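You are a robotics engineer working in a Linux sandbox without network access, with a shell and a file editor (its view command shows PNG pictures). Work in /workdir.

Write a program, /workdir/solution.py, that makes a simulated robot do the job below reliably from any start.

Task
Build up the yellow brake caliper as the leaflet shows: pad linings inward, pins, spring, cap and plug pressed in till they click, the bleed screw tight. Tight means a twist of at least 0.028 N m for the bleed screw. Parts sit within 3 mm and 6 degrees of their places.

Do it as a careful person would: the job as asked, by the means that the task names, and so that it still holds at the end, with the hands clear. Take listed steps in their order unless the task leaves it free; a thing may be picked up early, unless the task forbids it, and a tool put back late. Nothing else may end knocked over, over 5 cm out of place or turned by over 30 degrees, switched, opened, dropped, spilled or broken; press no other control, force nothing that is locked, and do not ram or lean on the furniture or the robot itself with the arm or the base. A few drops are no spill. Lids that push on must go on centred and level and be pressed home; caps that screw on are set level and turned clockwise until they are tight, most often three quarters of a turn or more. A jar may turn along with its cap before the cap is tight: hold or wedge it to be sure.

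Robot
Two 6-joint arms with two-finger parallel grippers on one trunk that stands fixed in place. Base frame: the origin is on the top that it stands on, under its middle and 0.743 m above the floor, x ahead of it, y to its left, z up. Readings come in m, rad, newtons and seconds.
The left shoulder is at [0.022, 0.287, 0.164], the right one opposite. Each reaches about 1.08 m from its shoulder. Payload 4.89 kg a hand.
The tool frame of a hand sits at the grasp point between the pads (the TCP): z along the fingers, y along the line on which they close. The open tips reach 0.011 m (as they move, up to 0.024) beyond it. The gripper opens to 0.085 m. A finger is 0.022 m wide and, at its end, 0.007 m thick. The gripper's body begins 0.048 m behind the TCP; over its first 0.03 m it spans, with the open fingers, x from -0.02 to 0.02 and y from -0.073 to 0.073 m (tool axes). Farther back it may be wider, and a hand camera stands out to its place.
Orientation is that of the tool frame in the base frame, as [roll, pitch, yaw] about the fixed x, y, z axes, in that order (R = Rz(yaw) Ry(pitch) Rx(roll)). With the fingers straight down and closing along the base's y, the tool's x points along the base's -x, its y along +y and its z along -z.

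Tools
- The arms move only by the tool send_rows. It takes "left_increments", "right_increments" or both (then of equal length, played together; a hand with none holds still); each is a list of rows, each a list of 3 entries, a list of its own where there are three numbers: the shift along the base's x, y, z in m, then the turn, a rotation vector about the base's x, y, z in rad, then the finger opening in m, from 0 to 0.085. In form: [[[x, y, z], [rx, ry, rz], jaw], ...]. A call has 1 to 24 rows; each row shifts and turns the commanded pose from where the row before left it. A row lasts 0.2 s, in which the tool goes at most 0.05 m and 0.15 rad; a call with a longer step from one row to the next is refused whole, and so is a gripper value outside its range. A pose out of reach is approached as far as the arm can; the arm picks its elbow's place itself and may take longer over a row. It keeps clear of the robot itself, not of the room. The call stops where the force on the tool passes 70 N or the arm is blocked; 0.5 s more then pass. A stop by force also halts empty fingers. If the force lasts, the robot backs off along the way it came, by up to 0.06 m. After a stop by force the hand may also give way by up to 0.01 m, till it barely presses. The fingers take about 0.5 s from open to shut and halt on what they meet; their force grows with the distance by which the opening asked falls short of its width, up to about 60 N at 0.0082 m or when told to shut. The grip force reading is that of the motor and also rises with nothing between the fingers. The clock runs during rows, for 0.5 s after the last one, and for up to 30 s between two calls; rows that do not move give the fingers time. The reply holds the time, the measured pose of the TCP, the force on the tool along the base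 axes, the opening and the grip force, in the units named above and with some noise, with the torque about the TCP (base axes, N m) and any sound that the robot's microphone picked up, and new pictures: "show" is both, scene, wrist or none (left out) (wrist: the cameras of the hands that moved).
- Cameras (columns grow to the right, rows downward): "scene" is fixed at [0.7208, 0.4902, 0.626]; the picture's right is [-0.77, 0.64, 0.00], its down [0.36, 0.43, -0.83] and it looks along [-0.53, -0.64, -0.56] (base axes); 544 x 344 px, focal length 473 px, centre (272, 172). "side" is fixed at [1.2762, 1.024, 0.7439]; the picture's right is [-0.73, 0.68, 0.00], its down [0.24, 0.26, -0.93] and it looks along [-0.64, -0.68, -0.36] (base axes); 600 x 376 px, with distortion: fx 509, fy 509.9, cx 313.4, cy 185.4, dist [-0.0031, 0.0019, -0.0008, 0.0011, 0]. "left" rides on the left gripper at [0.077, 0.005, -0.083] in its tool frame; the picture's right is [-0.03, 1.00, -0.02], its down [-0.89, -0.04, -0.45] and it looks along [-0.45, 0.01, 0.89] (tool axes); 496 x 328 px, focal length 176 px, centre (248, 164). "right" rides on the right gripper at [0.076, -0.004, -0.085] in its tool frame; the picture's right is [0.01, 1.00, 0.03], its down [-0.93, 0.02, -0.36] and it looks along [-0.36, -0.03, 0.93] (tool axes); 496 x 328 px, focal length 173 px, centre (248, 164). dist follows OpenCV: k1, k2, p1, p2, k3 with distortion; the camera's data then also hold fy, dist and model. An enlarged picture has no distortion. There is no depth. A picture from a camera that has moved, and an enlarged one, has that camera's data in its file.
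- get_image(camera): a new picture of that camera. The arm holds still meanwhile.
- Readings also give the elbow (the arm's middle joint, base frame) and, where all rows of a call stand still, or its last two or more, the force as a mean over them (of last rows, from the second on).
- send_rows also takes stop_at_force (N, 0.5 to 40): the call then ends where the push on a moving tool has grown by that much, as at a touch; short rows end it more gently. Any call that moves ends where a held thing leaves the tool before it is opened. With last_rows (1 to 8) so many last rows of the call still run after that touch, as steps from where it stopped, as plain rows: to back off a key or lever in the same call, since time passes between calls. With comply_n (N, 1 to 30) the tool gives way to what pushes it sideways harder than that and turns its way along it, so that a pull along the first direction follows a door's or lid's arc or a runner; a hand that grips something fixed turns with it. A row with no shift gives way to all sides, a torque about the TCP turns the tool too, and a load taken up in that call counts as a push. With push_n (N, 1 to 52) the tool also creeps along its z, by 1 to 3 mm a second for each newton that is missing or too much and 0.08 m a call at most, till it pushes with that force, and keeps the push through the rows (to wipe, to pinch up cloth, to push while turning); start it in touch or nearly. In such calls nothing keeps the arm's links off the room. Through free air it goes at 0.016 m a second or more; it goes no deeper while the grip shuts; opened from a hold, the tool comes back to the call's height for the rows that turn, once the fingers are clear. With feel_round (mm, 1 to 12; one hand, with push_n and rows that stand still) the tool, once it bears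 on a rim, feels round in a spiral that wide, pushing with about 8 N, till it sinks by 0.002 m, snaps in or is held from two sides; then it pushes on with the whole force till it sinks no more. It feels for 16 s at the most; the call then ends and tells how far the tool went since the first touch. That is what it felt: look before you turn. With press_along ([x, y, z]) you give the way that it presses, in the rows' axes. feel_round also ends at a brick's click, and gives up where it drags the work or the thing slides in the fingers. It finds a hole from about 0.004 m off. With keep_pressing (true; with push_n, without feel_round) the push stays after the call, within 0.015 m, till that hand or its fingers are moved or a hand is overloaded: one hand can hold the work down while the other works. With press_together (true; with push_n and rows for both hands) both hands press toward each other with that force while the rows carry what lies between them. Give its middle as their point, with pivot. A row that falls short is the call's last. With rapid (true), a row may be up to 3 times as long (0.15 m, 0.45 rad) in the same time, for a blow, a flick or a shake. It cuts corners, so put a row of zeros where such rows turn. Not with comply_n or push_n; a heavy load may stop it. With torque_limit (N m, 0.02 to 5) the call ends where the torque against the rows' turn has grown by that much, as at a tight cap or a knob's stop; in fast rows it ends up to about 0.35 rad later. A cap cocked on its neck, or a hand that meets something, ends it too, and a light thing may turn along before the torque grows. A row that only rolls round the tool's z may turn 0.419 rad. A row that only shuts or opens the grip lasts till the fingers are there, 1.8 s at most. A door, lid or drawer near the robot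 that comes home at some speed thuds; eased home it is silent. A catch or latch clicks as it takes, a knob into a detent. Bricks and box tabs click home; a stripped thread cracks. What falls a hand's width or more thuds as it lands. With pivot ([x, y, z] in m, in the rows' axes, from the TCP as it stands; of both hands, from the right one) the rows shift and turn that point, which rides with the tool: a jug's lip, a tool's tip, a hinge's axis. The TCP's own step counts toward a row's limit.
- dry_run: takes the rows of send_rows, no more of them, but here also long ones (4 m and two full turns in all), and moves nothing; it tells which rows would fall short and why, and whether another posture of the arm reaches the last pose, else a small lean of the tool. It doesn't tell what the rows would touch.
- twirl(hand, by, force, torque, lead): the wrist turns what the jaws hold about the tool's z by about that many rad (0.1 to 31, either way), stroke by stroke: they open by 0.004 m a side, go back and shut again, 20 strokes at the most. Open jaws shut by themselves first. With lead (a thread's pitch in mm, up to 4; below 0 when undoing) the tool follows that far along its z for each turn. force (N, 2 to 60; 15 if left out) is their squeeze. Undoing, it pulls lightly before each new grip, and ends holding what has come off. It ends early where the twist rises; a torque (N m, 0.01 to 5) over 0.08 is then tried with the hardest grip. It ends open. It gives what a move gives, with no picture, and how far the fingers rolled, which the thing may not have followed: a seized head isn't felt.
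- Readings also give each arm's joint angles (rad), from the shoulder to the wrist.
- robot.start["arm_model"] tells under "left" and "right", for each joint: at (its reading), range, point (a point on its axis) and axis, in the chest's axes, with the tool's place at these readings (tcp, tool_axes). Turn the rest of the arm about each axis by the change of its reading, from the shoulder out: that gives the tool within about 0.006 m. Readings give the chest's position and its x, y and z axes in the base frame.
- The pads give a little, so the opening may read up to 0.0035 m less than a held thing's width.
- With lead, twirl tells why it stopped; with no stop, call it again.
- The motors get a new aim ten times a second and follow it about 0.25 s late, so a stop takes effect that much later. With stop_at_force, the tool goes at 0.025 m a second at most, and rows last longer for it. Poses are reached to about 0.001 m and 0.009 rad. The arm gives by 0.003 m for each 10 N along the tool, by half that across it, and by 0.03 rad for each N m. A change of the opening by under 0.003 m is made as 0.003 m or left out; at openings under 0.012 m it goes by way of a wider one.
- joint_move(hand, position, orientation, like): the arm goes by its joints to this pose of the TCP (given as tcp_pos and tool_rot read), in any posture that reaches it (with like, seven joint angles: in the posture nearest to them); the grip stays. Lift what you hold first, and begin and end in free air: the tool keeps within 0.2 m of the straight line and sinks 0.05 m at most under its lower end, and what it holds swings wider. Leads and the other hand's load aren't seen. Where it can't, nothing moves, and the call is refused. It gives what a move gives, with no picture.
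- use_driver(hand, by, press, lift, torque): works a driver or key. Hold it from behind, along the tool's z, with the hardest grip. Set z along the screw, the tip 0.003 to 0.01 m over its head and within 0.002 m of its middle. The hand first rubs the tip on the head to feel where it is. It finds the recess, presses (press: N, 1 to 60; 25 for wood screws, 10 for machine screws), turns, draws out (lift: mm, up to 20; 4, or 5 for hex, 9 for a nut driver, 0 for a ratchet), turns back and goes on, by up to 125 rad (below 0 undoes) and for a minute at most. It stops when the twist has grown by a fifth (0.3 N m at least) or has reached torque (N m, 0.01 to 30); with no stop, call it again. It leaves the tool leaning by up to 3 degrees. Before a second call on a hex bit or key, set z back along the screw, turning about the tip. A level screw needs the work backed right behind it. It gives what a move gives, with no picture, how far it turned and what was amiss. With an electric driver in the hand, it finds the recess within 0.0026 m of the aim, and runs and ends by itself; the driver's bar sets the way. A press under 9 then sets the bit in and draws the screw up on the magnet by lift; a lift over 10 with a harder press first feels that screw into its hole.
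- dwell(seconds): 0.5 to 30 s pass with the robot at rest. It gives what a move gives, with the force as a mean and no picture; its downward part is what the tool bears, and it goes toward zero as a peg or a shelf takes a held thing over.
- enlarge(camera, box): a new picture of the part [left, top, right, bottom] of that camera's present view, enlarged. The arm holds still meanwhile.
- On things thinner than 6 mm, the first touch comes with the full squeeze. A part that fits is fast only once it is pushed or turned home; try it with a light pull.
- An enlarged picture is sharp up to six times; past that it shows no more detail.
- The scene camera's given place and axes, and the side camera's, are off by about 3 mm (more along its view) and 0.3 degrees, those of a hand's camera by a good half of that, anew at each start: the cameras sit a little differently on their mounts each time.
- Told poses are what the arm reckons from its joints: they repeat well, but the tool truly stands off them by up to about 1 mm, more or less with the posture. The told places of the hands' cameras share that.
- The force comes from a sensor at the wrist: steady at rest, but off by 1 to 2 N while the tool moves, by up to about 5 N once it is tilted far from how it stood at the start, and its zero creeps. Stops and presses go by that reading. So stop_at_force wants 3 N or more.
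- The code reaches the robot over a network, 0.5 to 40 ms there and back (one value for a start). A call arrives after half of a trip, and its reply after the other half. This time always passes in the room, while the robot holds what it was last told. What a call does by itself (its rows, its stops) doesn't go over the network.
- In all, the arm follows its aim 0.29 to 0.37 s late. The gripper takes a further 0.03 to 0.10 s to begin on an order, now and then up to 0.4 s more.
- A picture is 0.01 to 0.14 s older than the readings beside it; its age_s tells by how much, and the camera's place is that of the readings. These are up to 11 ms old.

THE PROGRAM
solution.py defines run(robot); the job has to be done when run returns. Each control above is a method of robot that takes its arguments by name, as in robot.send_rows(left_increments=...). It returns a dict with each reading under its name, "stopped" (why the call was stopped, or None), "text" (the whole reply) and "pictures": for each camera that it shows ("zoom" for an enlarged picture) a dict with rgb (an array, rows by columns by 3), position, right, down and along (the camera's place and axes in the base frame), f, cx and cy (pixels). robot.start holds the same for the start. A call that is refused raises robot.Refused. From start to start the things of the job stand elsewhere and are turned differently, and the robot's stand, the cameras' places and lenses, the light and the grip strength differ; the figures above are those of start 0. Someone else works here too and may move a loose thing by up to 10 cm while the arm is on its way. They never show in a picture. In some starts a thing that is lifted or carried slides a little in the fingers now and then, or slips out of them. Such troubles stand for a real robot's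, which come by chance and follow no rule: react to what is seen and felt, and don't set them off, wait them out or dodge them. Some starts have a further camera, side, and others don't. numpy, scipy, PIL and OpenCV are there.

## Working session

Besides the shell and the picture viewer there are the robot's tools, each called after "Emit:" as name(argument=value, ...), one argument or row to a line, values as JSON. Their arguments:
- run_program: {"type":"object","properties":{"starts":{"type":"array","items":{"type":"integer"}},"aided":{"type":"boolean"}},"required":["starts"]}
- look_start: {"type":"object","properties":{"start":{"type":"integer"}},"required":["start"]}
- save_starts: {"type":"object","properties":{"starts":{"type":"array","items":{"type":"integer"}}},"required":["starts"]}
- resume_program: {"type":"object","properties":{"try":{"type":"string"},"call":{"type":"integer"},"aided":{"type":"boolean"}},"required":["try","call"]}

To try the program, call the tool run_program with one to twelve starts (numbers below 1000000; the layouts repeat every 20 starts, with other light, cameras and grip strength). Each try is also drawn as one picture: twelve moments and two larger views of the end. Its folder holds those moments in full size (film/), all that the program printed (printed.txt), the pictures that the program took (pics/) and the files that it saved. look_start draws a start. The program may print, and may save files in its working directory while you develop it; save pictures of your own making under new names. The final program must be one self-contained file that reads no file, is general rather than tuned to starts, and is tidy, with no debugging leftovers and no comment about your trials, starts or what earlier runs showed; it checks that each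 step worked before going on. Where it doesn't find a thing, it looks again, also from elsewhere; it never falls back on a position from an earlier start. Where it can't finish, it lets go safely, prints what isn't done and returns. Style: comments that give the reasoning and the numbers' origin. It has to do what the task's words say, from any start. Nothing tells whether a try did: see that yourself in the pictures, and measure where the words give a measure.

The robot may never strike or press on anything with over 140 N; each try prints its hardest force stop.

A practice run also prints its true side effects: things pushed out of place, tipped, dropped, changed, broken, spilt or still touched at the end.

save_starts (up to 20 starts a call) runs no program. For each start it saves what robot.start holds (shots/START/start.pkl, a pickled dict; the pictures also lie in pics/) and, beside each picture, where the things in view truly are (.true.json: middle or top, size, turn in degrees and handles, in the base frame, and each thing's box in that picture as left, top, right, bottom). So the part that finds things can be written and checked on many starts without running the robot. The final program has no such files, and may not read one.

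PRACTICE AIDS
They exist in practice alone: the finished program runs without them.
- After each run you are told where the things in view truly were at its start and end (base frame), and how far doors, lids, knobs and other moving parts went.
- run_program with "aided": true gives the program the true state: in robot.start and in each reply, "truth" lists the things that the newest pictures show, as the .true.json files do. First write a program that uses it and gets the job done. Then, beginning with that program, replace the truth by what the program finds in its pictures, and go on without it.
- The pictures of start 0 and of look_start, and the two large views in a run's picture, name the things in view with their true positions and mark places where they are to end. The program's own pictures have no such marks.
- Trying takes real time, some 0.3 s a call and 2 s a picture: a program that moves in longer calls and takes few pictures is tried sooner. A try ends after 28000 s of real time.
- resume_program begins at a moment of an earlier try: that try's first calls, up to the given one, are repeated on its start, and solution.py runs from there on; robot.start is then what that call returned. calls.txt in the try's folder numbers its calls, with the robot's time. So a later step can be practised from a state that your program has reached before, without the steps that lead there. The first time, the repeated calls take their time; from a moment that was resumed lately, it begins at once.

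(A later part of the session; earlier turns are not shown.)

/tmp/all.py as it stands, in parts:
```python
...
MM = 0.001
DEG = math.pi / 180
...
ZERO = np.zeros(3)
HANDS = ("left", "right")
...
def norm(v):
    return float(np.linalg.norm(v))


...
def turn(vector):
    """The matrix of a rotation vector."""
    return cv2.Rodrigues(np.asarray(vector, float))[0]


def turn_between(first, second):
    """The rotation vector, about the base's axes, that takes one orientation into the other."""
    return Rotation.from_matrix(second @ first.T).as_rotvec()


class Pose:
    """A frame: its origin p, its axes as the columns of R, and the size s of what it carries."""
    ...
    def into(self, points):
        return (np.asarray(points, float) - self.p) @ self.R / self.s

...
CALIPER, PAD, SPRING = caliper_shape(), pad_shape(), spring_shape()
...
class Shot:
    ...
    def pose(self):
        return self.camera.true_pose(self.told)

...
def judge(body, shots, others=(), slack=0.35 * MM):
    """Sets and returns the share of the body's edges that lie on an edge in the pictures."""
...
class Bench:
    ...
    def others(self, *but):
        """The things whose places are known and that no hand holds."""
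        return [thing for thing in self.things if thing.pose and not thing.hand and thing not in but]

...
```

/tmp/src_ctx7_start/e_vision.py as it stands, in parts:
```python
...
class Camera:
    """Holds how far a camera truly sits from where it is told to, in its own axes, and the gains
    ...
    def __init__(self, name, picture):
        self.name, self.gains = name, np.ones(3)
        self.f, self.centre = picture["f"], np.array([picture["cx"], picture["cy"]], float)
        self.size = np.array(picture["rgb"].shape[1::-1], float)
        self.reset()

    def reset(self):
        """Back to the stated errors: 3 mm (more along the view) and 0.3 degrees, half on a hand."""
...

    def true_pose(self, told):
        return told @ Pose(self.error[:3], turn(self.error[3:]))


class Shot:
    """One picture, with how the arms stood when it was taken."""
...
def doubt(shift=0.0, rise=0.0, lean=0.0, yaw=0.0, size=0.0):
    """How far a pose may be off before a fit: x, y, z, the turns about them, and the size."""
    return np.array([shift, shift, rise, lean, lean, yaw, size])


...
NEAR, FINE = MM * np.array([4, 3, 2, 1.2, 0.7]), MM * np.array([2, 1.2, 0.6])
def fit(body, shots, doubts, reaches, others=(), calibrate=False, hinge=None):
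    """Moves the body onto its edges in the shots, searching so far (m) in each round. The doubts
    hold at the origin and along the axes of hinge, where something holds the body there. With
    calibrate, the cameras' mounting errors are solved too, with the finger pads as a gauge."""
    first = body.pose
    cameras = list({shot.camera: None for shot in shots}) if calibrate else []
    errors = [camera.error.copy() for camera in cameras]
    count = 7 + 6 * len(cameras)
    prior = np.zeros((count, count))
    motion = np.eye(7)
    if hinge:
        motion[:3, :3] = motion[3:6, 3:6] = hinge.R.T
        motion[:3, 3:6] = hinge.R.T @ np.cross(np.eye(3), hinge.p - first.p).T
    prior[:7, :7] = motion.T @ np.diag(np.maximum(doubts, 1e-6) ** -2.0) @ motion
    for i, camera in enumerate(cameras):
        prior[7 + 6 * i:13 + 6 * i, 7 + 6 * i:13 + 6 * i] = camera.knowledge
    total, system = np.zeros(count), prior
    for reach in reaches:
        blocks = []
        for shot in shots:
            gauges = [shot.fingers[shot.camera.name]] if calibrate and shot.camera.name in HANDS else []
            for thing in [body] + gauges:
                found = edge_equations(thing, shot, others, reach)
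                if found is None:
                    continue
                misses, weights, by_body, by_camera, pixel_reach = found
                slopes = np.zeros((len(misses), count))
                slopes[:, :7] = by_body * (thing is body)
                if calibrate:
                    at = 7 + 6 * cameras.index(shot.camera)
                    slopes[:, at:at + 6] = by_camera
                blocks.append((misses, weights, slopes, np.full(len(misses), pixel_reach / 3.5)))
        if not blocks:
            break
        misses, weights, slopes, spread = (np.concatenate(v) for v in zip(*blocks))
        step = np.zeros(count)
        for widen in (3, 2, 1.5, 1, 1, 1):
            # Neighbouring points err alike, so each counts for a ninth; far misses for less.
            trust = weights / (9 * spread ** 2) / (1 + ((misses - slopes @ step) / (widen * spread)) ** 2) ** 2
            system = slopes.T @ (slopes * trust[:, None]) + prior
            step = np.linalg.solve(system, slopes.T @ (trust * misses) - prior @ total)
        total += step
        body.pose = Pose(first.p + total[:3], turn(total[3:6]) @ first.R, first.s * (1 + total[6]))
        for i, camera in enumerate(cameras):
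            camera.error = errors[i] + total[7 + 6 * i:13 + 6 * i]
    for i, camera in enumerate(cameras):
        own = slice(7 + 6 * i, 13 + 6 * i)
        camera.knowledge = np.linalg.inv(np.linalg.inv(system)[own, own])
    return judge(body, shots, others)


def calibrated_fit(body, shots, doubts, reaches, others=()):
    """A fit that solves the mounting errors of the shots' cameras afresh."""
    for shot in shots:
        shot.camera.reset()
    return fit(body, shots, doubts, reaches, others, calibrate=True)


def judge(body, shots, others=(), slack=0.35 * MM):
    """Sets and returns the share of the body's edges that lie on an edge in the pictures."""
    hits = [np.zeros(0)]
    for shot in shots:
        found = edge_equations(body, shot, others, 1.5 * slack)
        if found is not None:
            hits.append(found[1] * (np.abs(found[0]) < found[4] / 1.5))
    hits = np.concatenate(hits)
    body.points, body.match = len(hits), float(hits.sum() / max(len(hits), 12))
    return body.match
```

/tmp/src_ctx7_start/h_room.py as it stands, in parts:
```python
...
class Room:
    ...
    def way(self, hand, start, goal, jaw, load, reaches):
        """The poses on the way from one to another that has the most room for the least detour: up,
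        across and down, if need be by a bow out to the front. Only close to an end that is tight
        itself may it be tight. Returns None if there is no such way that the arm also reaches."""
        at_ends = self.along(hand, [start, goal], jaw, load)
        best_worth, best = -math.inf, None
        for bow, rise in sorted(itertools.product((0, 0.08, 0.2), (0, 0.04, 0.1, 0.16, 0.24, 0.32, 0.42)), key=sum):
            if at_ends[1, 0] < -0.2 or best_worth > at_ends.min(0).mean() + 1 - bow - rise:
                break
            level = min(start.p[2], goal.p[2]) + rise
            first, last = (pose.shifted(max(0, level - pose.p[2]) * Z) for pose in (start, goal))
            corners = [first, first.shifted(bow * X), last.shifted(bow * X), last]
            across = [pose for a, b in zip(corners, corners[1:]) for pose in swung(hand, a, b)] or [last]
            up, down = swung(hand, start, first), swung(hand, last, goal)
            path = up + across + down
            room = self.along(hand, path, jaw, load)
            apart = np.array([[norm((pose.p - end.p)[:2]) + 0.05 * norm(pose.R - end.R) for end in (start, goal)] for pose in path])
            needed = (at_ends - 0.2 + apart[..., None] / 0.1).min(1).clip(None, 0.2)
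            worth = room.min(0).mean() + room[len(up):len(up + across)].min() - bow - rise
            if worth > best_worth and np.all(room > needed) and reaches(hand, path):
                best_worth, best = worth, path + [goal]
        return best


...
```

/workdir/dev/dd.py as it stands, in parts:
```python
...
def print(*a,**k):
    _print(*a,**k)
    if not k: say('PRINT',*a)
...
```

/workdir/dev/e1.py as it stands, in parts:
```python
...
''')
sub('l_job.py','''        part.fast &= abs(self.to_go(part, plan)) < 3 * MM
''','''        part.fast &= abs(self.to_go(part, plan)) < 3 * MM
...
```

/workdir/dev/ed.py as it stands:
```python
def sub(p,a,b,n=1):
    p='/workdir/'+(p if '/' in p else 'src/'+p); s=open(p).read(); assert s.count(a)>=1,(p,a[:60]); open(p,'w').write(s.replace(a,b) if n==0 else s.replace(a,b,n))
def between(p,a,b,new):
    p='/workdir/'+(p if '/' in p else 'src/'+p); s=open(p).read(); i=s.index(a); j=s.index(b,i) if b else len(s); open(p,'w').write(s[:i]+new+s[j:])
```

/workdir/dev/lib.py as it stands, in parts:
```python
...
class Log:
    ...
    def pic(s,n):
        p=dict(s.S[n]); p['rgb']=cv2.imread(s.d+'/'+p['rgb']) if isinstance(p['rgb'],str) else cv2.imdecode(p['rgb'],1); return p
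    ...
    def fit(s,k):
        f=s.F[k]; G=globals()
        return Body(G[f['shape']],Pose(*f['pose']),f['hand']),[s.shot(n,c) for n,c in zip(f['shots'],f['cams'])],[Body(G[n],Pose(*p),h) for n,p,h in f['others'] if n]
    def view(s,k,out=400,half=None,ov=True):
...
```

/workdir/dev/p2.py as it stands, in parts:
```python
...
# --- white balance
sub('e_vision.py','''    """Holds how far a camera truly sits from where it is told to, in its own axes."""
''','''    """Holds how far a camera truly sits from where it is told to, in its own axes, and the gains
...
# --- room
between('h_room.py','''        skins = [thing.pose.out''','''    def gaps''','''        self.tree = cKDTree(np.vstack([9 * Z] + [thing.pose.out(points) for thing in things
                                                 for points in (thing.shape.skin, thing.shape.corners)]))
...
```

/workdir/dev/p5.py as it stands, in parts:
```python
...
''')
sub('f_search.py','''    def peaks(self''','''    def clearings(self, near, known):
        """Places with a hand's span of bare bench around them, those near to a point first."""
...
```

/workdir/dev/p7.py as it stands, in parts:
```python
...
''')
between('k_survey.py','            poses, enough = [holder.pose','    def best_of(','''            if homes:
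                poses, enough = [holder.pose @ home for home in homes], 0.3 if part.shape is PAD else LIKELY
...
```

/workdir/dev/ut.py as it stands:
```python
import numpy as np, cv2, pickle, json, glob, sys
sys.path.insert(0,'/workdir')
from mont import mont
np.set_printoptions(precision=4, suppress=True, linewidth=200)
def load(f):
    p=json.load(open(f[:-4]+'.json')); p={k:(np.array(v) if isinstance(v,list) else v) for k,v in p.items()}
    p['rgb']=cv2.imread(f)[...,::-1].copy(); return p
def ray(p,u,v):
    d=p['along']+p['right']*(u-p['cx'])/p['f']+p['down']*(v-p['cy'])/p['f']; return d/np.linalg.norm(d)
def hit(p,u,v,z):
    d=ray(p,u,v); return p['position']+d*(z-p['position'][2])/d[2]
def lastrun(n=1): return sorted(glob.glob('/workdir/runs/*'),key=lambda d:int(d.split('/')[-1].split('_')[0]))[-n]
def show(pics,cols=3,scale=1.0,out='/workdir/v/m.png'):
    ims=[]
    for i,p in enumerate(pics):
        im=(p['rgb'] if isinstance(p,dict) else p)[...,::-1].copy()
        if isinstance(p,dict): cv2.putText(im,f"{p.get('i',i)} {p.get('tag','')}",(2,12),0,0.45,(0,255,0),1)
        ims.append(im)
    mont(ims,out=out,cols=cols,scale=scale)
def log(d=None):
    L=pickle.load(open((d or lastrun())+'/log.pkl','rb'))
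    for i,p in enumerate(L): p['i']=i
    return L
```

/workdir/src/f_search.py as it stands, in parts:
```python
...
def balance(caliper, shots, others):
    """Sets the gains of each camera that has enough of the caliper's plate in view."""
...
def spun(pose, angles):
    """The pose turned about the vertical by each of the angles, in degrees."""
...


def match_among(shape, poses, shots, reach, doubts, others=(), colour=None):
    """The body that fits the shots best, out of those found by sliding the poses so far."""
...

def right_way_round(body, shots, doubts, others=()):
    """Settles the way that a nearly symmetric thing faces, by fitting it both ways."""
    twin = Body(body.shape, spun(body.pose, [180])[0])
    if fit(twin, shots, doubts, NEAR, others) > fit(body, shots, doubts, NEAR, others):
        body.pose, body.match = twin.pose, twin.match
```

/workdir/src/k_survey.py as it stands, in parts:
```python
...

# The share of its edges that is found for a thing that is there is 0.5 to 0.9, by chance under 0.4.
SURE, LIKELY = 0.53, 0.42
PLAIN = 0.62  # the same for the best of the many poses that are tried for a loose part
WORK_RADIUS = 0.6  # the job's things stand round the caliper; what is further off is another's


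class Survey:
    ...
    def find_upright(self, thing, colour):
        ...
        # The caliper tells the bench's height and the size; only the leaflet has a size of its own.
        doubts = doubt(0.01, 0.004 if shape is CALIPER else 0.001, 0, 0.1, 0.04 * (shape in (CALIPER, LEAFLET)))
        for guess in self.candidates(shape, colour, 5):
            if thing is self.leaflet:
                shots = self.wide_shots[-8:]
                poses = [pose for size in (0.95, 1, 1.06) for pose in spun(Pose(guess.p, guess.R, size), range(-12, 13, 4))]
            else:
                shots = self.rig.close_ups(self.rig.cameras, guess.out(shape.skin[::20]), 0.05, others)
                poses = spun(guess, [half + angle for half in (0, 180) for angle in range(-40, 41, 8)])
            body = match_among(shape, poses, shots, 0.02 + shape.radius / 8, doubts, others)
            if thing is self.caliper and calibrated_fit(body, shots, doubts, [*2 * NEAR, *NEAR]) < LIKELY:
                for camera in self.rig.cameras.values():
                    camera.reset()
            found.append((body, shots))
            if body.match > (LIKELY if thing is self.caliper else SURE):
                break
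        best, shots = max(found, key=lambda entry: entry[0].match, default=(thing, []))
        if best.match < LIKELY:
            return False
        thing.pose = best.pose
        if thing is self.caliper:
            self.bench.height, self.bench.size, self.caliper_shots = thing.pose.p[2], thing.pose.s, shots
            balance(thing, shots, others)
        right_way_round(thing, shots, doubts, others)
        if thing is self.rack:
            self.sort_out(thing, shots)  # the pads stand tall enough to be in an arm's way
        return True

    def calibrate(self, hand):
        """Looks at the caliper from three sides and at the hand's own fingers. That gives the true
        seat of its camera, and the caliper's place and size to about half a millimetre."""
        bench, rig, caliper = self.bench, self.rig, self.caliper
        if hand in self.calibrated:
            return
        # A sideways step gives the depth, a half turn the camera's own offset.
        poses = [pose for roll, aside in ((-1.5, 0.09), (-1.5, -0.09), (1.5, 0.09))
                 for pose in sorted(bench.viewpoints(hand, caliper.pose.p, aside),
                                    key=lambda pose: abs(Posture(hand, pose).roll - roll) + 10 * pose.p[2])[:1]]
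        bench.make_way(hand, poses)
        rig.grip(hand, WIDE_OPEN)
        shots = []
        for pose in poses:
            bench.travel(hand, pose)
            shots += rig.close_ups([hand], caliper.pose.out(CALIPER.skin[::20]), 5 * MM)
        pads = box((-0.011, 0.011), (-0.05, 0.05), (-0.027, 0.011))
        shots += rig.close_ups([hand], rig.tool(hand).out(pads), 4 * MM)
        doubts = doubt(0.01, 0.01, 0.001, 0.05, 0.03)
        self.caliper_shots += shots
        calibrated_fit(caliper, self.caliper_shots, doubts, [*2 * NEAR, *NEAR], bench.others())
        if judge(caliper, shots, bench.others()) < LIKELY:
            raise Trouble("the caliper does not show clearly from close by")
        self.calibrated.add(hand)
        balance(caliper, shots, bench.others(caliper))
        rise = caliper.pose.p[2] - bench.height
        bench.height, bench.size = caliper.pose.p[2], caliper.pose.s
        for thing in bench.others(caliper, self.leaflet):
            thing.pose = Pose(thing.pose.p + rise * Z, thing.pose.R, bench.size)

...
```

View /workdir/v/m.png

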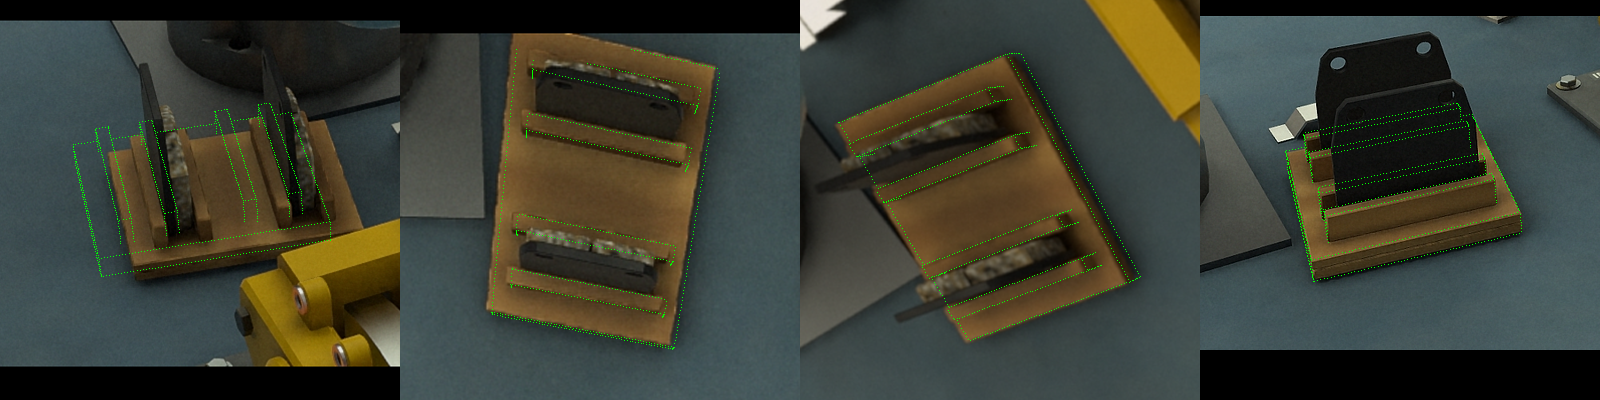

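```bash
cd /workdir/dev && cat > t36.py <<'EOF'
from lib import *
L=Log('041_start104')
show(L.view(4,400),4)
for d in sorted(glob.glob('/workdir/runs/03[5-9]_*')+glob.glob('/workdir/runs/04[01]_*')):
    if not os.path.exists(d+'/log.pkl'): continue
    try: L=Log(d)
    except Exception as e: continue
    k=[i for i,f in enumerate(L.F) if f['caller']=='calibrated_fit']
    if not k: continue
    k=k[0]
    try: b,shots,o=L.fit(k)
    except Exception as e: continue
    out=[]
    for s in shots:
        q=L.S[s.n]; told=Pose(q['position'],np.column_stack([q['right'],q['down'],q['along']]))
        off=(told.into(b.pose.p)-s.pose.into(b.pose.p))[:2]
        out.append(f"{s.camera.name[:2]} {judge(b,[s],o):.2f}/{norm(off)*1000:4.1f}")
    print(d[-12:],*out,sep='  ')
EOF
python t36.py
```

```text
/036_start70  sc 0.74/ 4.7  le 0.76/ 2.7  si 0.66/ 3.3
/036_start73  sc 0.69/ 8.1  ri 0.66/ 1.5  le 0.66/ 4.0  si 0.73/ 3.0
/036_start75  sc 0.76/ 2.7  ri 0.67/ 2.8  le 0.73/ 1.7  si 0.68/ 1.3
/036_start76  sc 0.67/ 3.2  ri 0.68/ 1.2  le 0.73/ 1.7  si 0.71/ 2.5
/036_start77  sc 0.78/ 4.7  ri 0.71/ 2.3  le 0.61/ 2.4  si 0.74/ 2.3
/036_start78  sc 0.77/ 5.5  ri 0.70/ 1.8  le 0.65/ 0.9  si 0.76/ 0.8
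/036_start79  sc 0.74/ 3.5  ri 0.68/ 1.6  le 0.71/ 2.4  si 0.72/ 1.4
/036_start80  sc 0.79/ 2.1  ri 0.78/ 4.9  le 0.73/ 1.4  si 0.73/ 5.0
/036_start90  sc 0.70/ 2.0  le 0.68/ 3.3  si 0.59/ 6.0
/036_start93  sc 0.77/ 6.9  ri 0.68/ 2.2  le 0.75/ 5.3  si 0.71/ 5.9
/037_start61  sc 0.74/ 1.3  ri 0.67/ 1.9  le 0.67/ 3.3  si 0.76/ 3.5
/037_start62  sc 0.77/ 3.5  ri 0.66/ 1.3  le 0.67/ 0.5  si 0.67/ 3.7
/037_start65  sc 0.75/ 4.7  ri 0.65/ 3.3  le 0.65/ 1.6  si 0.68/ 1.0
/037_start67  sc 0.77/ 4.4  ri 0.56/ 1.7  le 0.81/ 3.6  si 0.65/ 1.7
/037_start68  sc 0.75/ 3.9  ri 0.70/ 0.4  le 0.68/ 2.5  si 0.67/ 4.0
/037_start69  sc 0.76/ 2.3  ri 0.75/ 1.4  le 0.71/ 0.7  si 0.75/ 0.3
/038_start61  sc 0.73/ 1.5  ri 0.67/ 1.6  le 0.64/ 3.6  si 0.76/ 3.4
/038_start62  sc 0.78/ 3.5  ri 0.66/ 1.1  le 0.68/ 0.4  si 0.65/ 3.7
/038_start65  sc 0.74/ 4.8  ri 0.65/ 3.1  le 0.65/ 1.4  si 0.67/ 1.2
/038_start67  sc 0.77/ 4.6  ri 0.57/ 1.9  le 0.80/ 3.6  si 0.65/ 1.7
/038_start68  sc 0.75/ 3.7  ri 0.69/ 0.2  le 0.70/ 2.1  si 0.68/ 3.8
/038_start69  sc 0.76/ 2.3  ri 0.75/ 1.4  le 0.71/ 0.8  si 0.75/ 0.4
/039_start65  sc 0.75/ 4.6  ri 0.64/ 3.4  le 0.66/ 1.5  si 0.68/ 1.1
/039_start66  sc 0.72/11.7  ri 0.72/ 3.4  le 0.72/ 1.0  si 0.73/ 2.4
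/039_start67  sc 0.77/ 4.6  ri 0.56/ 1.9  le 0.80/ 3.6  si 0.65/ 1.7
/039_start68  sc 0.75/ 3.9  ri 0.69/ 0.1  le 0.68/ 2.6  si 0.67/ 4.0
/040_start81  sc 0.80/ 0.7  ri 0.68/ 0.8  le 0.64/ 3.6  si 0.69/ 1.2
/040_start82  sc 0.73/ 8.4  ri 0.74/ 1.6  le 0.64/ 2.0  si 0.71/ 2.8
/040_start83  sc 0.75/ 3.5  ri 0.76/ 0.8  le 0.73/ 4.2  si 0.73/ 2.2
/040_start84  sc 0.82/ 2.7  ri 0.70/ 2.8  le 0.75/ 2.6  si 0.74/ 6.5
/040_start85  sc 0.74/ 2.9  ri 0.67/ 3.8  le 0.73/ 1.5  si 0.72/ 2.9
/040_start86  sc 0.68/ 4.9  ri 0.77/ 2.7  le 0.76/ 1.9  si 0.69/ 3.0
/040_start87  sc 0.74/ 3.0  ri 0.66/ 0.6  le 0.75/ 2.7  si 0.69/ 5.2
/040_start88  sc 0.75/ 8.2  ri 0.75/ 1.0  le 0.69/ 4.9  si 0.70/ 2.0
/040_start89  sc 0.74/ 4.5  ri 0.72/ 0.5  le 0.70/ 1.8  si 0.67/ 2.2
/040_start91  sc 0.80/ 3.7  ri 0.69/ 1.3  le 0.72/ 4.0  si 0.78/ 1.9
/040_start92  sc 0.80/ 4.6  ri 0.69/ 1.7  le 0.65/ 1.5  si 0.64/ 5.7
/040_start94  sc 0.72/ 2.1  ri 0.62/ 2.5  le 0.63/ 2.1  si 0.74/ 3.1
041_start100  sc 0.73/ 2.2  ri 0.77/ 3.1  le 0.74/ 3.1  si 0.76/ 4.0
041_start101  sc 0.72/ 5.8  ri 0.68/ 0.6  le 0.62/ 3.0  si 0.71/ 1.3
041_start102  sc 0.73/ 2.5  ri 0.72/ 2.5  le 0.71/ 2.1  si 0.71/ 1.7
041_start103  sc 0.75/ 2.3  ri 0.75/ 4.6  le 0.74/ 0.4  si 0.69/ 0.9
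041_start104  sc 0.12/ 6.7  ri 0.73/ 3.0  le 0.71/ 1.8  si 0.75/ 3.7
/041_start87  sc 0.72/ 3.2  ri 0.66/ 0.6  le 0.76/ 2.5  si 0.69/ 5.1
/041_start92  sc 0.80/ 4.9  ri 0.70/ 1.7  le 0.66/ 1.5  si 0.64/ 5.9
/041_start95  sc 0.72/ 3.7  ri 0.63/ 2.9  le 0.64/ 0.9  si 0.74/ 4.5
/041_start96  sc 0.76/ 1.7  ri 0.69/ 4.1  le 0.67/ 3.0  si 0.72/ 4.1
/041_start97  sc 0.77/ 3.3  ri 0.73/ 0.8  le 0.66/ 2.1  si 0.70/ 3.7
/041_start98  sc 0.24/ 2.0  ri 0.68/ 3.2  le 0.71/ 2.8  si 0.73/ 2.2
/041_start99  sc 0.72/ 6.1  ri 0.73/ 6.2  le 0.73/ 1.9  si 0.64/ 5.4
```

View /workdir/v/m.png

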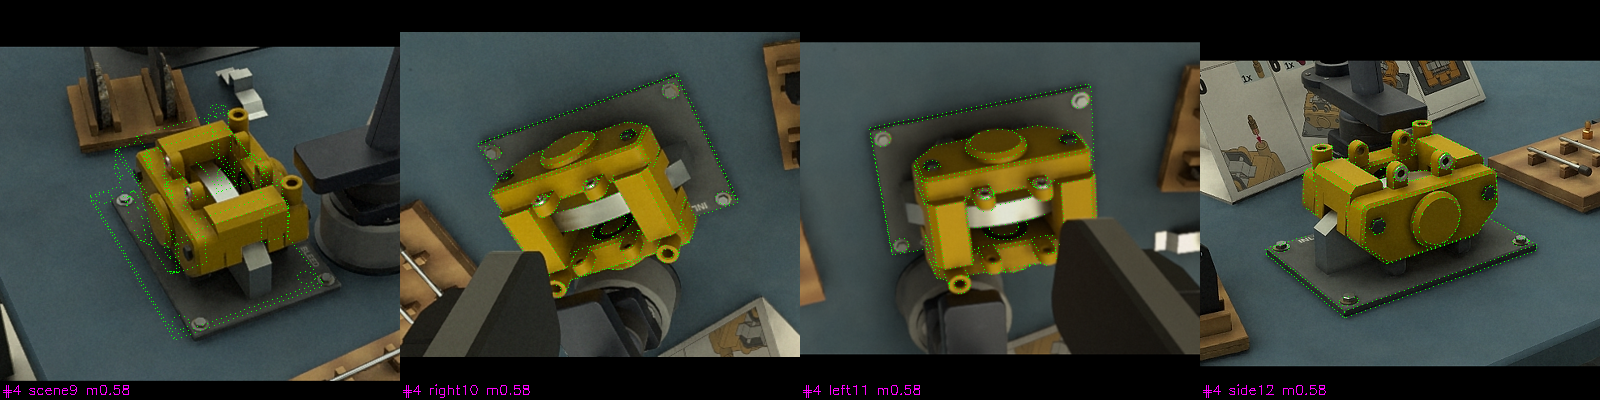

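```bash
cd /workdir/dev && cat > e2.py <<'EOF'
from ed import *
between('e_vision.py','''        self.reset()

    def reset(self):''','''    def true_pose''','''        self.error = np.zeros(6)
        # The stated errors: 3 mm (more along the view) and 0.3 degrees, a good half of that on a hand.
        self.doubts = np.array([3 * MM, 3 * MM, 6 * MM] + [0.3 * DEG] * 3) * (0.6 if name in HANDS else 1)

''')
sub('e_vision.py','''    errors = [camera.error.copy() for camera in cameras]
    count = 7 + 6 * len(cameras)
    prior = np.zeros((count, count))
''','''    total = np.concatenate([np.zeros(7)] + [camera.error for camera in cameras])
    prior = np.diag(np.concatenate([np.maximum(doubts, 1e-6)] + [camera.doubts for camera in cameras]) ** -2.0)
''')
between('e_vision.py','''    prior[:7, :7] = motion.T @ np.diag''','''    for reach in reaches:''','''    prior[:7, :7] = motion.T @ prior[:7, :7] @ motion
''')
sub('e_vision.py','np.zeros((len(misses), count))','np.zeros((len(misses), len(total)))')
sub('e_vision.py','step = np.zeros(count)','step = np.zeros(len(total))')
between('e_vision.py','''            camera.error = errors[i] + total''','''def judge(''','''            camera.error = total[7 + 6 * i:13 + 6 * i].copy()
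    return judge(body, shots, others)


''')
sub('k_survey.py','''# The share of its edges that is found for a thing that is there is 0.5 to 0.9, by chance under 0.4.
SURE, LIKELY = 0.53, 0.42
PLAIN = 0.62  # the same for the best of the many poses that are tried for a loose part
''','')
sub('e_vision.py','''def judge(''','''# The share of its edges that is found for a thing that is there is 0.5 to 0.9, by chance under 0.4.
SURE, LIKELY = 0.53, 0.42
PLAIN = 0.62  # the same for the best of the many poses that are tried for a loose part


def judge(''')
sub('f_search.py','''def right_way_round(''','''def calibrated_fit(body, shots, doubts, others):
    """A fit that solves the mounting errors of the shots' cameras as well, if it comes out well.
    One that is off by more than a fit reaches is brought near by a search in its picture alone."""
    before = {shot.camera: shot.camera.error for shot in shots}
    fit(body, shots, doubts, 2 * NEAR, others, calibrate=True)
    for shot in shots:
        if judge(body, [shot], others) < LIKELY:
            seen = match_among(body.shape, [body.pose], [shot], 0.035, doubt(5 * MM, 5 * MM, 0.005, 0.005), others)
            if seen.match > LIKELY:
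                shot.camera.error = shot.camera.error + (*(body.pose.p - seen.pose.p) @ shot.told.R, *ZERO)
    if fit(body, shots, doubts, NEAR, others, calibrate=True) < LIKELY:
        for camera, error in before.items():
            camera.error = error


def right_way_round(''')
between('k_survey.py','''                poses = spun(guess, [half + angle''','''            found.append((body, shots))''','''                poses = spun(guess, np.arange(0, 180, 7.5))
            body = match_among(shape, poses, shots, 0.02 + shape.radius / 8, doubts, others)
            right_way_round(body, shots, doubts, others)
            if thing is self.caliper:
                calibrated_fit(body, shots, doubts, others)
''')
sub('k_survey.py','''            balance(thing, shots, others)
        right_way_round(thing, shots, doubts, others)
''','''            balance(thing, shots, others)
            right_way_round(thing, shots, doubts, others)
''')
sub('k_survey.py','calibrated_fit(caliper, self.caliper_shots, doubts, [*2 * NEAR, *NEAR], bench.others())','calibrated_fit(caliper, self.caliper_shots, doubts, bench.others(caliper))')
sub('l_job.py','121.2','121.5')
EOF
python e2.py; grep -n "reset\|knowledge" ../src/*.py ../dev/debug.py ../dev/lib.py
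cat > t37.py <<'EOF'
from lib import *
import time
for d in ['041_start104','041_start98','039_start66','036_start73','036_start70','036_start90','040_start82','041_start99']:
  for noside in (0,1):
    L=Log(d); k=[i for i,f in enumerate(L.F) if f['caller']=='calibrated_fit'][0]
    f=L.F[k]; shots=[]
    for n in f['shots']:
        p=L.pic(n)
        if not(noside and p['cam']=='side'): shots.append(Shot(Camera(p['cam'],p),p,p['read']))
    t=time.time(); doubts=doubt(0.01,0.004,0,0.1,0.04)
    b=match_among(CALIPER,spun(Pose(f['before'][0]*(1,1,0),turn(0.06*Z)@f['before'][1]),np.arange(0,180,7.5)),shots,0.02+CALIPER.radius/8,doubts)
    right_way_round(b,shots,doubts); m0=b.match
    calibrated_fit(b,shots,doubts,[])
    print(d,round(m0,2),round(b.match,2),((b.pose.p-f['pose'][0])*1000).round(1),round(norm(turn_between(b.pose.R,f['pose'][1]))/DEG,1),[f"{s.camera.name[:2]} {judge(b,[s]):.2f}/{norm((s.told.into(b.pose.p)-s.pose.into(b.pose.p))[:2])*1000:.1f}" for s in shots],round(time.time()-t,1))
EOF
python t37.py
```

```text
041_start104 0.46 0.73 [-0.8  0.3 -1.8] 0.1 ['sc 0.70/11.4', 'ri 0.73/2.6', 'le 0.72/2.5', 'si 0.75/4.7'] 3.3
041_start104 0.48 0.71 [-1.2  0.4 -2.8] 0.1 ['sc 0.71/11.1', 'ri 0.72/2.2', 'le 0.72/2.9'] 2.5
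041_start98 0.4 0.72 [ 0.4  0.1 -0.9] 0.1 ['sc 0.80/10.6', 'ri 0.67/2.6', 'le 0.70/3.6', 'si 0.73/2.9'] 3.2
041_start98 0.41 0.72 [ 0.4  0.1 -0.6] 0.1 ['sc 0.79/10.6', 'ri 0.68/2.7', 'le 0.70/3.4'] 2.4
039_start66 0.43 0.72 [-0.1  0.1 -0.3] 0.0 ['sc 0.73/11.8', 'ri 0.71/3.6', 'le 0.71/0.9', 'si 0.73/2.3'] 3.0
039_start66 0.38 0.71 [ 0.4 -0.   0.4] 0.0 ['sc 0.72/11.8', 'ri 0.71/3.5', 'le 0.71/1.1'] 2.3
036_start73 0.46 0.69 [-0.2 -0.1 -0.4] 0.0 ['sc 0.69/8.1', 'ri 0.66/1.4', 'le 0.66/4.1', 'si 0.73/3.1'] 3.3
036_start73 0.39 0.67 [0.  0.1 0.1] 0.0 ['sc 0.69/8.1', 'ri 0.66/1.6', 'le 0.67/4.1'] 2.4
036_start70 0.52 0.72 [-0.1 -0.2 -0.4] 0.0 ['sc 0.73/4.6', 'le 0.76/2.9', 'si 0.67/3.5'] 2.3
036_start70 0.46 0.74 [ 0.7 -0.2  0.8] 0.0 ['sc 0.72/4.4', 'le 0.76/3.1'] 1.5
036_start90 0.37 0.72 [-1.  -0.4 -1.7] 180.0 ['sc 0.78/1.6', 'le 0.74/3.1', 'si 0.66/5.9'] 2.3
036_start90 0.7 0.75 [ -7.1  -3.  -12. ] 180.0 ['sc 0.77/0.8', 'le 0.74/2.7'] 1.5
040_start82 0.32 0.63 [-0.  -0.3 -0.7] 180.0 ['sc 0.65/8.1', 'ri 0.65/1.8', 'le 0.58/2.0', 'si 0.64/2.7'] 3.0
040_start82 0.38 0.7 [-0.7 -0.8 -1.3] 0.1 ['sc 0.73/8.5', 'ri 0.74/1.4', 'le 0.64/1.6'] 2.4
041_start99 0.56 0.7 [-0.1 -0.  -0.2] 0.0 ['sc 0.72/6.1', 'ri 0.73/6.2', 'le 0.73/2.0', 'si 0.64/5.3'] 3.5
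041_start99 0.54 0.72 [0.4 0.  0.5] 0.0 ['sc 0.72/6.3', 'ri 0.73/6.2', 'le 0.72/1.8'] 2.6
```

```bash
cd /workdir/dev && cat > t38.py <<'EOF'
from lib import *
import time
for d in sorted(glob.glob('/workdir/runs/036_*')+glob.glob('/workdir/runs/04[01]_*')):
  L=Log(d); K=[i for i,f in enumerate(L.F) if f['caller']=='calibrated_fit']; k=K[0]; out=[]
  if len(K)<2: continue
  true=L.F[K[-1]]['pose']
  for wide in (0,1):
    f=L.F[k]; shots=[]; cams={}
    for n in f['shots']+list(range(f['shots'][0]))*wide:
        p=L.pic(n)
        if p['cam']!='side': shots.append(Shot(cams.setdefault(p['cam'],Camera(p['cam'],p)),p,p['read']))
    t=time.time(); doubts=doubt(0.01,0.004,0,0.1,0.04)
    close=shots[:len([n for n in f['shots'] if L.S[n]['cam']!='side'])]
    b=match_among(CALIPER,[Pose(f['before'][0]*(1,1,0),turn(0.04*Z)@true[1])],close,0.02+CALIPER.radius/8,doubts)
    calibrated_fit(b,shots,doubts,[])
    out+=[len(shots),round(b.match,2),((b.pose.p-true[0])*1000).round(1),round(b.pose.s-true[2],3),round(time.time()-t,1),'|']
  print(d[-9:],*out)
EOF
python t38.py
```

```text
6_start70 2 0.74 [ 2.   0.2 -0.1] -0.005 0.5 | 10 0.71 [-0.6  0.1 -1.5] 0.0 1.3 |
6_start73 3 0.68 [0.7 0.4 0.1] -0.001 0.9 | 11 0.65 [0.8 0.2 1. ] -0.002 1.7 |
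6_start75 3 0.72 [-0.9 -0.2 -1.4] 0.001 0.9 | 11 0.7 [-0.1  0.4  0.1] 0.0 1.6 |
6_start76 3 0.7 [-2.2 -0.4 -2.6] -0.003 0.8 | 11 0.67 [-0.4 -0.  -0.2] -0.0 1.6 |
6_start77 3 0.7 [-0.7 -0.  -2.9] -0.001 0.8 | 11 0.68 [-0.2 -0.2 -0.2] 0.0 1.5 |
6_start78 3 0.71 [-0.7 -1.  -4.4] 0.002 0.8 | 11 0.68 [-0.3  0.4 -0.9] -0.0 1.4 |
6_start79 3 0.7 [ 0.2 -0.5 -1.9] -0.001 0.9 | 11 0.68 [ 0.6 -0.5 -0.5] -0.002 1.6 |
6_start80 3 0.77 [ 0.3  0.7 -2.3] 0.001 0.9 | 11 0.72 [ 0.7  0.7 -1.2] 0.0 1.6 |
6_start90 2 0.75 [ -6.3  -3.5 -14.5] 0.019 0.6 | 10 0.73 [ -5.5  -3.4 -13.3] 0.02 1.3 |
6_start93 3 0.74 [ 5.1 -2.   3.6] -0.007 1.0 | 11 0.71 [-0.2 -0.5 -0.8] -0.001 1.7 |
0_start81 3 0.7 [-0.9 -1.  -0.3] -0.002 0.8 | 11 0.69 [-0.  -0.8  0.8] -0.002 1.5 |
0_start82 3 0.7 [-0.7 -2.1 -4.6] 0.005 0.8 | 11 0.67 [-0.  -0.3  1. ] -0.002 1.5 |
0_start83 3 0.74 [-1.5 -0.1 -2.8] 0.003 0.9 | 11 0.69 [-0.5  0.2 -1. ] 0.002 1.6 |
0_start84 3 0.75 [ 0.2 -0.5 -3.1] 0.004 0.9 | 11 0.73 [ 0.2  0.3 -0.7] 0.001 1.6 |
0_start85 3 0.71 [-1.3 -2.2 -1.4] -0.001 0.8 | 11 0.68 [-0.1  0.3 -0.1] -0.001 1.6 |
0_start86 3 0.73 [ 1.4 -0.4 -0.4] -0.001 0.9 | 11 0.7 [ 0.7 -0.  -0.5] -0.0 1.5 |
0_start87 3 0.71 [ 0.1 -0.3 -1.8] 0.001 0.8 | 11 0.68 [ 0.1 -0.3  1.4] -0.003 1.6 |
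0_start88 3 0.73 [0.6 0.2 0.7] 0.0 0.9 | 11 0.7 [0.2 0.2 0.3] -0.001 1.6 |
0_start89 3 0.72 [-0.6 -1.9 -0.5] 0.001 0.8 | 11 0.7 [0.1 0.2 0.3] -0.001 1.6 |
0_start91 3 0.74 [ 0.4  0.1 -0.6] -0.0 0.8 | 11 0.71 [-0.3  0.1  0.1] -0.001 1.6 |
0_start92 3 0.71 [-1.1 -0.8 -2.3] 0.002 0.8 | 11 0.69 [0.2 0.2 1. ] -0.002 1.5 |
0_start94 3 0.65 [ 0.  -1.1 -2.5] 0.001 0.9 | 11 0.64 [-0.2  0.3 -1.5] 0.001 1.7 |
_start100 3 0.74 [ 0.7  1.1 -1.8] -0.001 0.9 | 11 0.69 [1.1 1.  0.2] -0.002 1.7 |
_start101 3 0.66 [-0.3 -1.4 -0.8] -0.001 0.9 | 11 0.65 [ 0.2  0.  -0.1] -0.0 1.6 |
_start102 3 0.72 [-1.1 -1.1 -4.1] 0.006 0.8 | 11 0.7 [-0.3 -0.7 -1.2] 0.001 1.5 |
_start103 3 0.74 [-1.1  0.6 -3.3] 0.001 0.9 | 11 0.72 [-0.1  0.4 -0.4] -0.001 1.6 |
1_start87 3 0.71 [ 0.1 -0.3 -1.7] 0.0 0.8 | 11 0.67 [ 0.2 -0.3  1.5] -0.004 1.5 |
1_start92 3 0.72 [-1.5 -1.5 -3.2] 0.003 0.7 | 11 0.68 [-0.3 -0.5  0.3] -0.001 1.4 |
1_start95 3 0.66 [-0.6  1.2 -3. ] 0.004 0.8 | 11 0.62 [-0.2  0.1 -0.5] 0.002 1.6 |
1_start96 3 0.71 [ 0.6  0.8 -2.9] 0.001 0.8 | 11 0.68 [0.1 0.4 0.2] -0.001 1.5 |
1_start97 3 0.71 [0.6 0.  0.1] -0.002 0.8 | 11 0.69 [0.3 0.4 0.4] -0.001 1.5 |
1_start98 3 0.72 [ 0.2  0.3 -1.6] 0.002 0.9 | 11 0.7 [ 0.1  0.8 -1.2] 0.0 1.7 |
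1_start99 3 0.72 [ 0.5  0.6 -0.8] 0.002 0.9 | 11 0.69 [0.5 0.4 0.4] 0.001 1.7 |
```

```bash
cd /workdir/dev && cat > e3.py <<'EOF'
from ed import *
sub('k_survey.py','                calibrated_fit(body, shots, doubts, others)\n','                calibrated_fit(body, shots + self.wide_shots, doubts, others)\n')
sub('h_room.py','''        best_worth, best = -math.inf, None
        for bow''','''        leeway = np.where(at_ends < -0.2, 0.3, 0.1)  # how far from an end it may take to get clear
        best_worth, best = -math.inf, None
        for bow''')
sub('h_room.py','apart[..., None] / 0.1)','apart[..., None] / leeway)')
sub('f_search.py','''        if judge(body, [shot], others) < LIKELY:
            seen''','''        if judge(body, [shot], others) < LIKELY and body.points > 300:
            seen''')
EOF
python e3.py; grep -n "leeway" ../src/h_room.py; grep -n "calibrated_fit" ../src/*.py
cat > noside.py <<'EOF'
_run2=run
def run(robot):
    robot.start["pictures"].pop("side",None)
    _run2(robot)
EOF
cd /workdir; ./mk.sh debug.py noside.py
```

```text
49:        leeway = np.where(at_ends < -0.2, 0.3, 0.1)  # how far from an end it may take to get clear
62:            needed = (at_ends - 0.2 + apart[..., None] / leeway).min(1).clip(None, 0.2)
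../src/f_search.py:219:def calibrated_fit(body, shots, doubts, others):
../src/k_survey.py:59:                calibrated_fit(body, shots + self.wide_shots, doubts, others)
../src/k_survey.py:95:        calibrated_fit(caliper, self.caliper_shots, doubts, bench.others(caliper))
2250 solution.py
```

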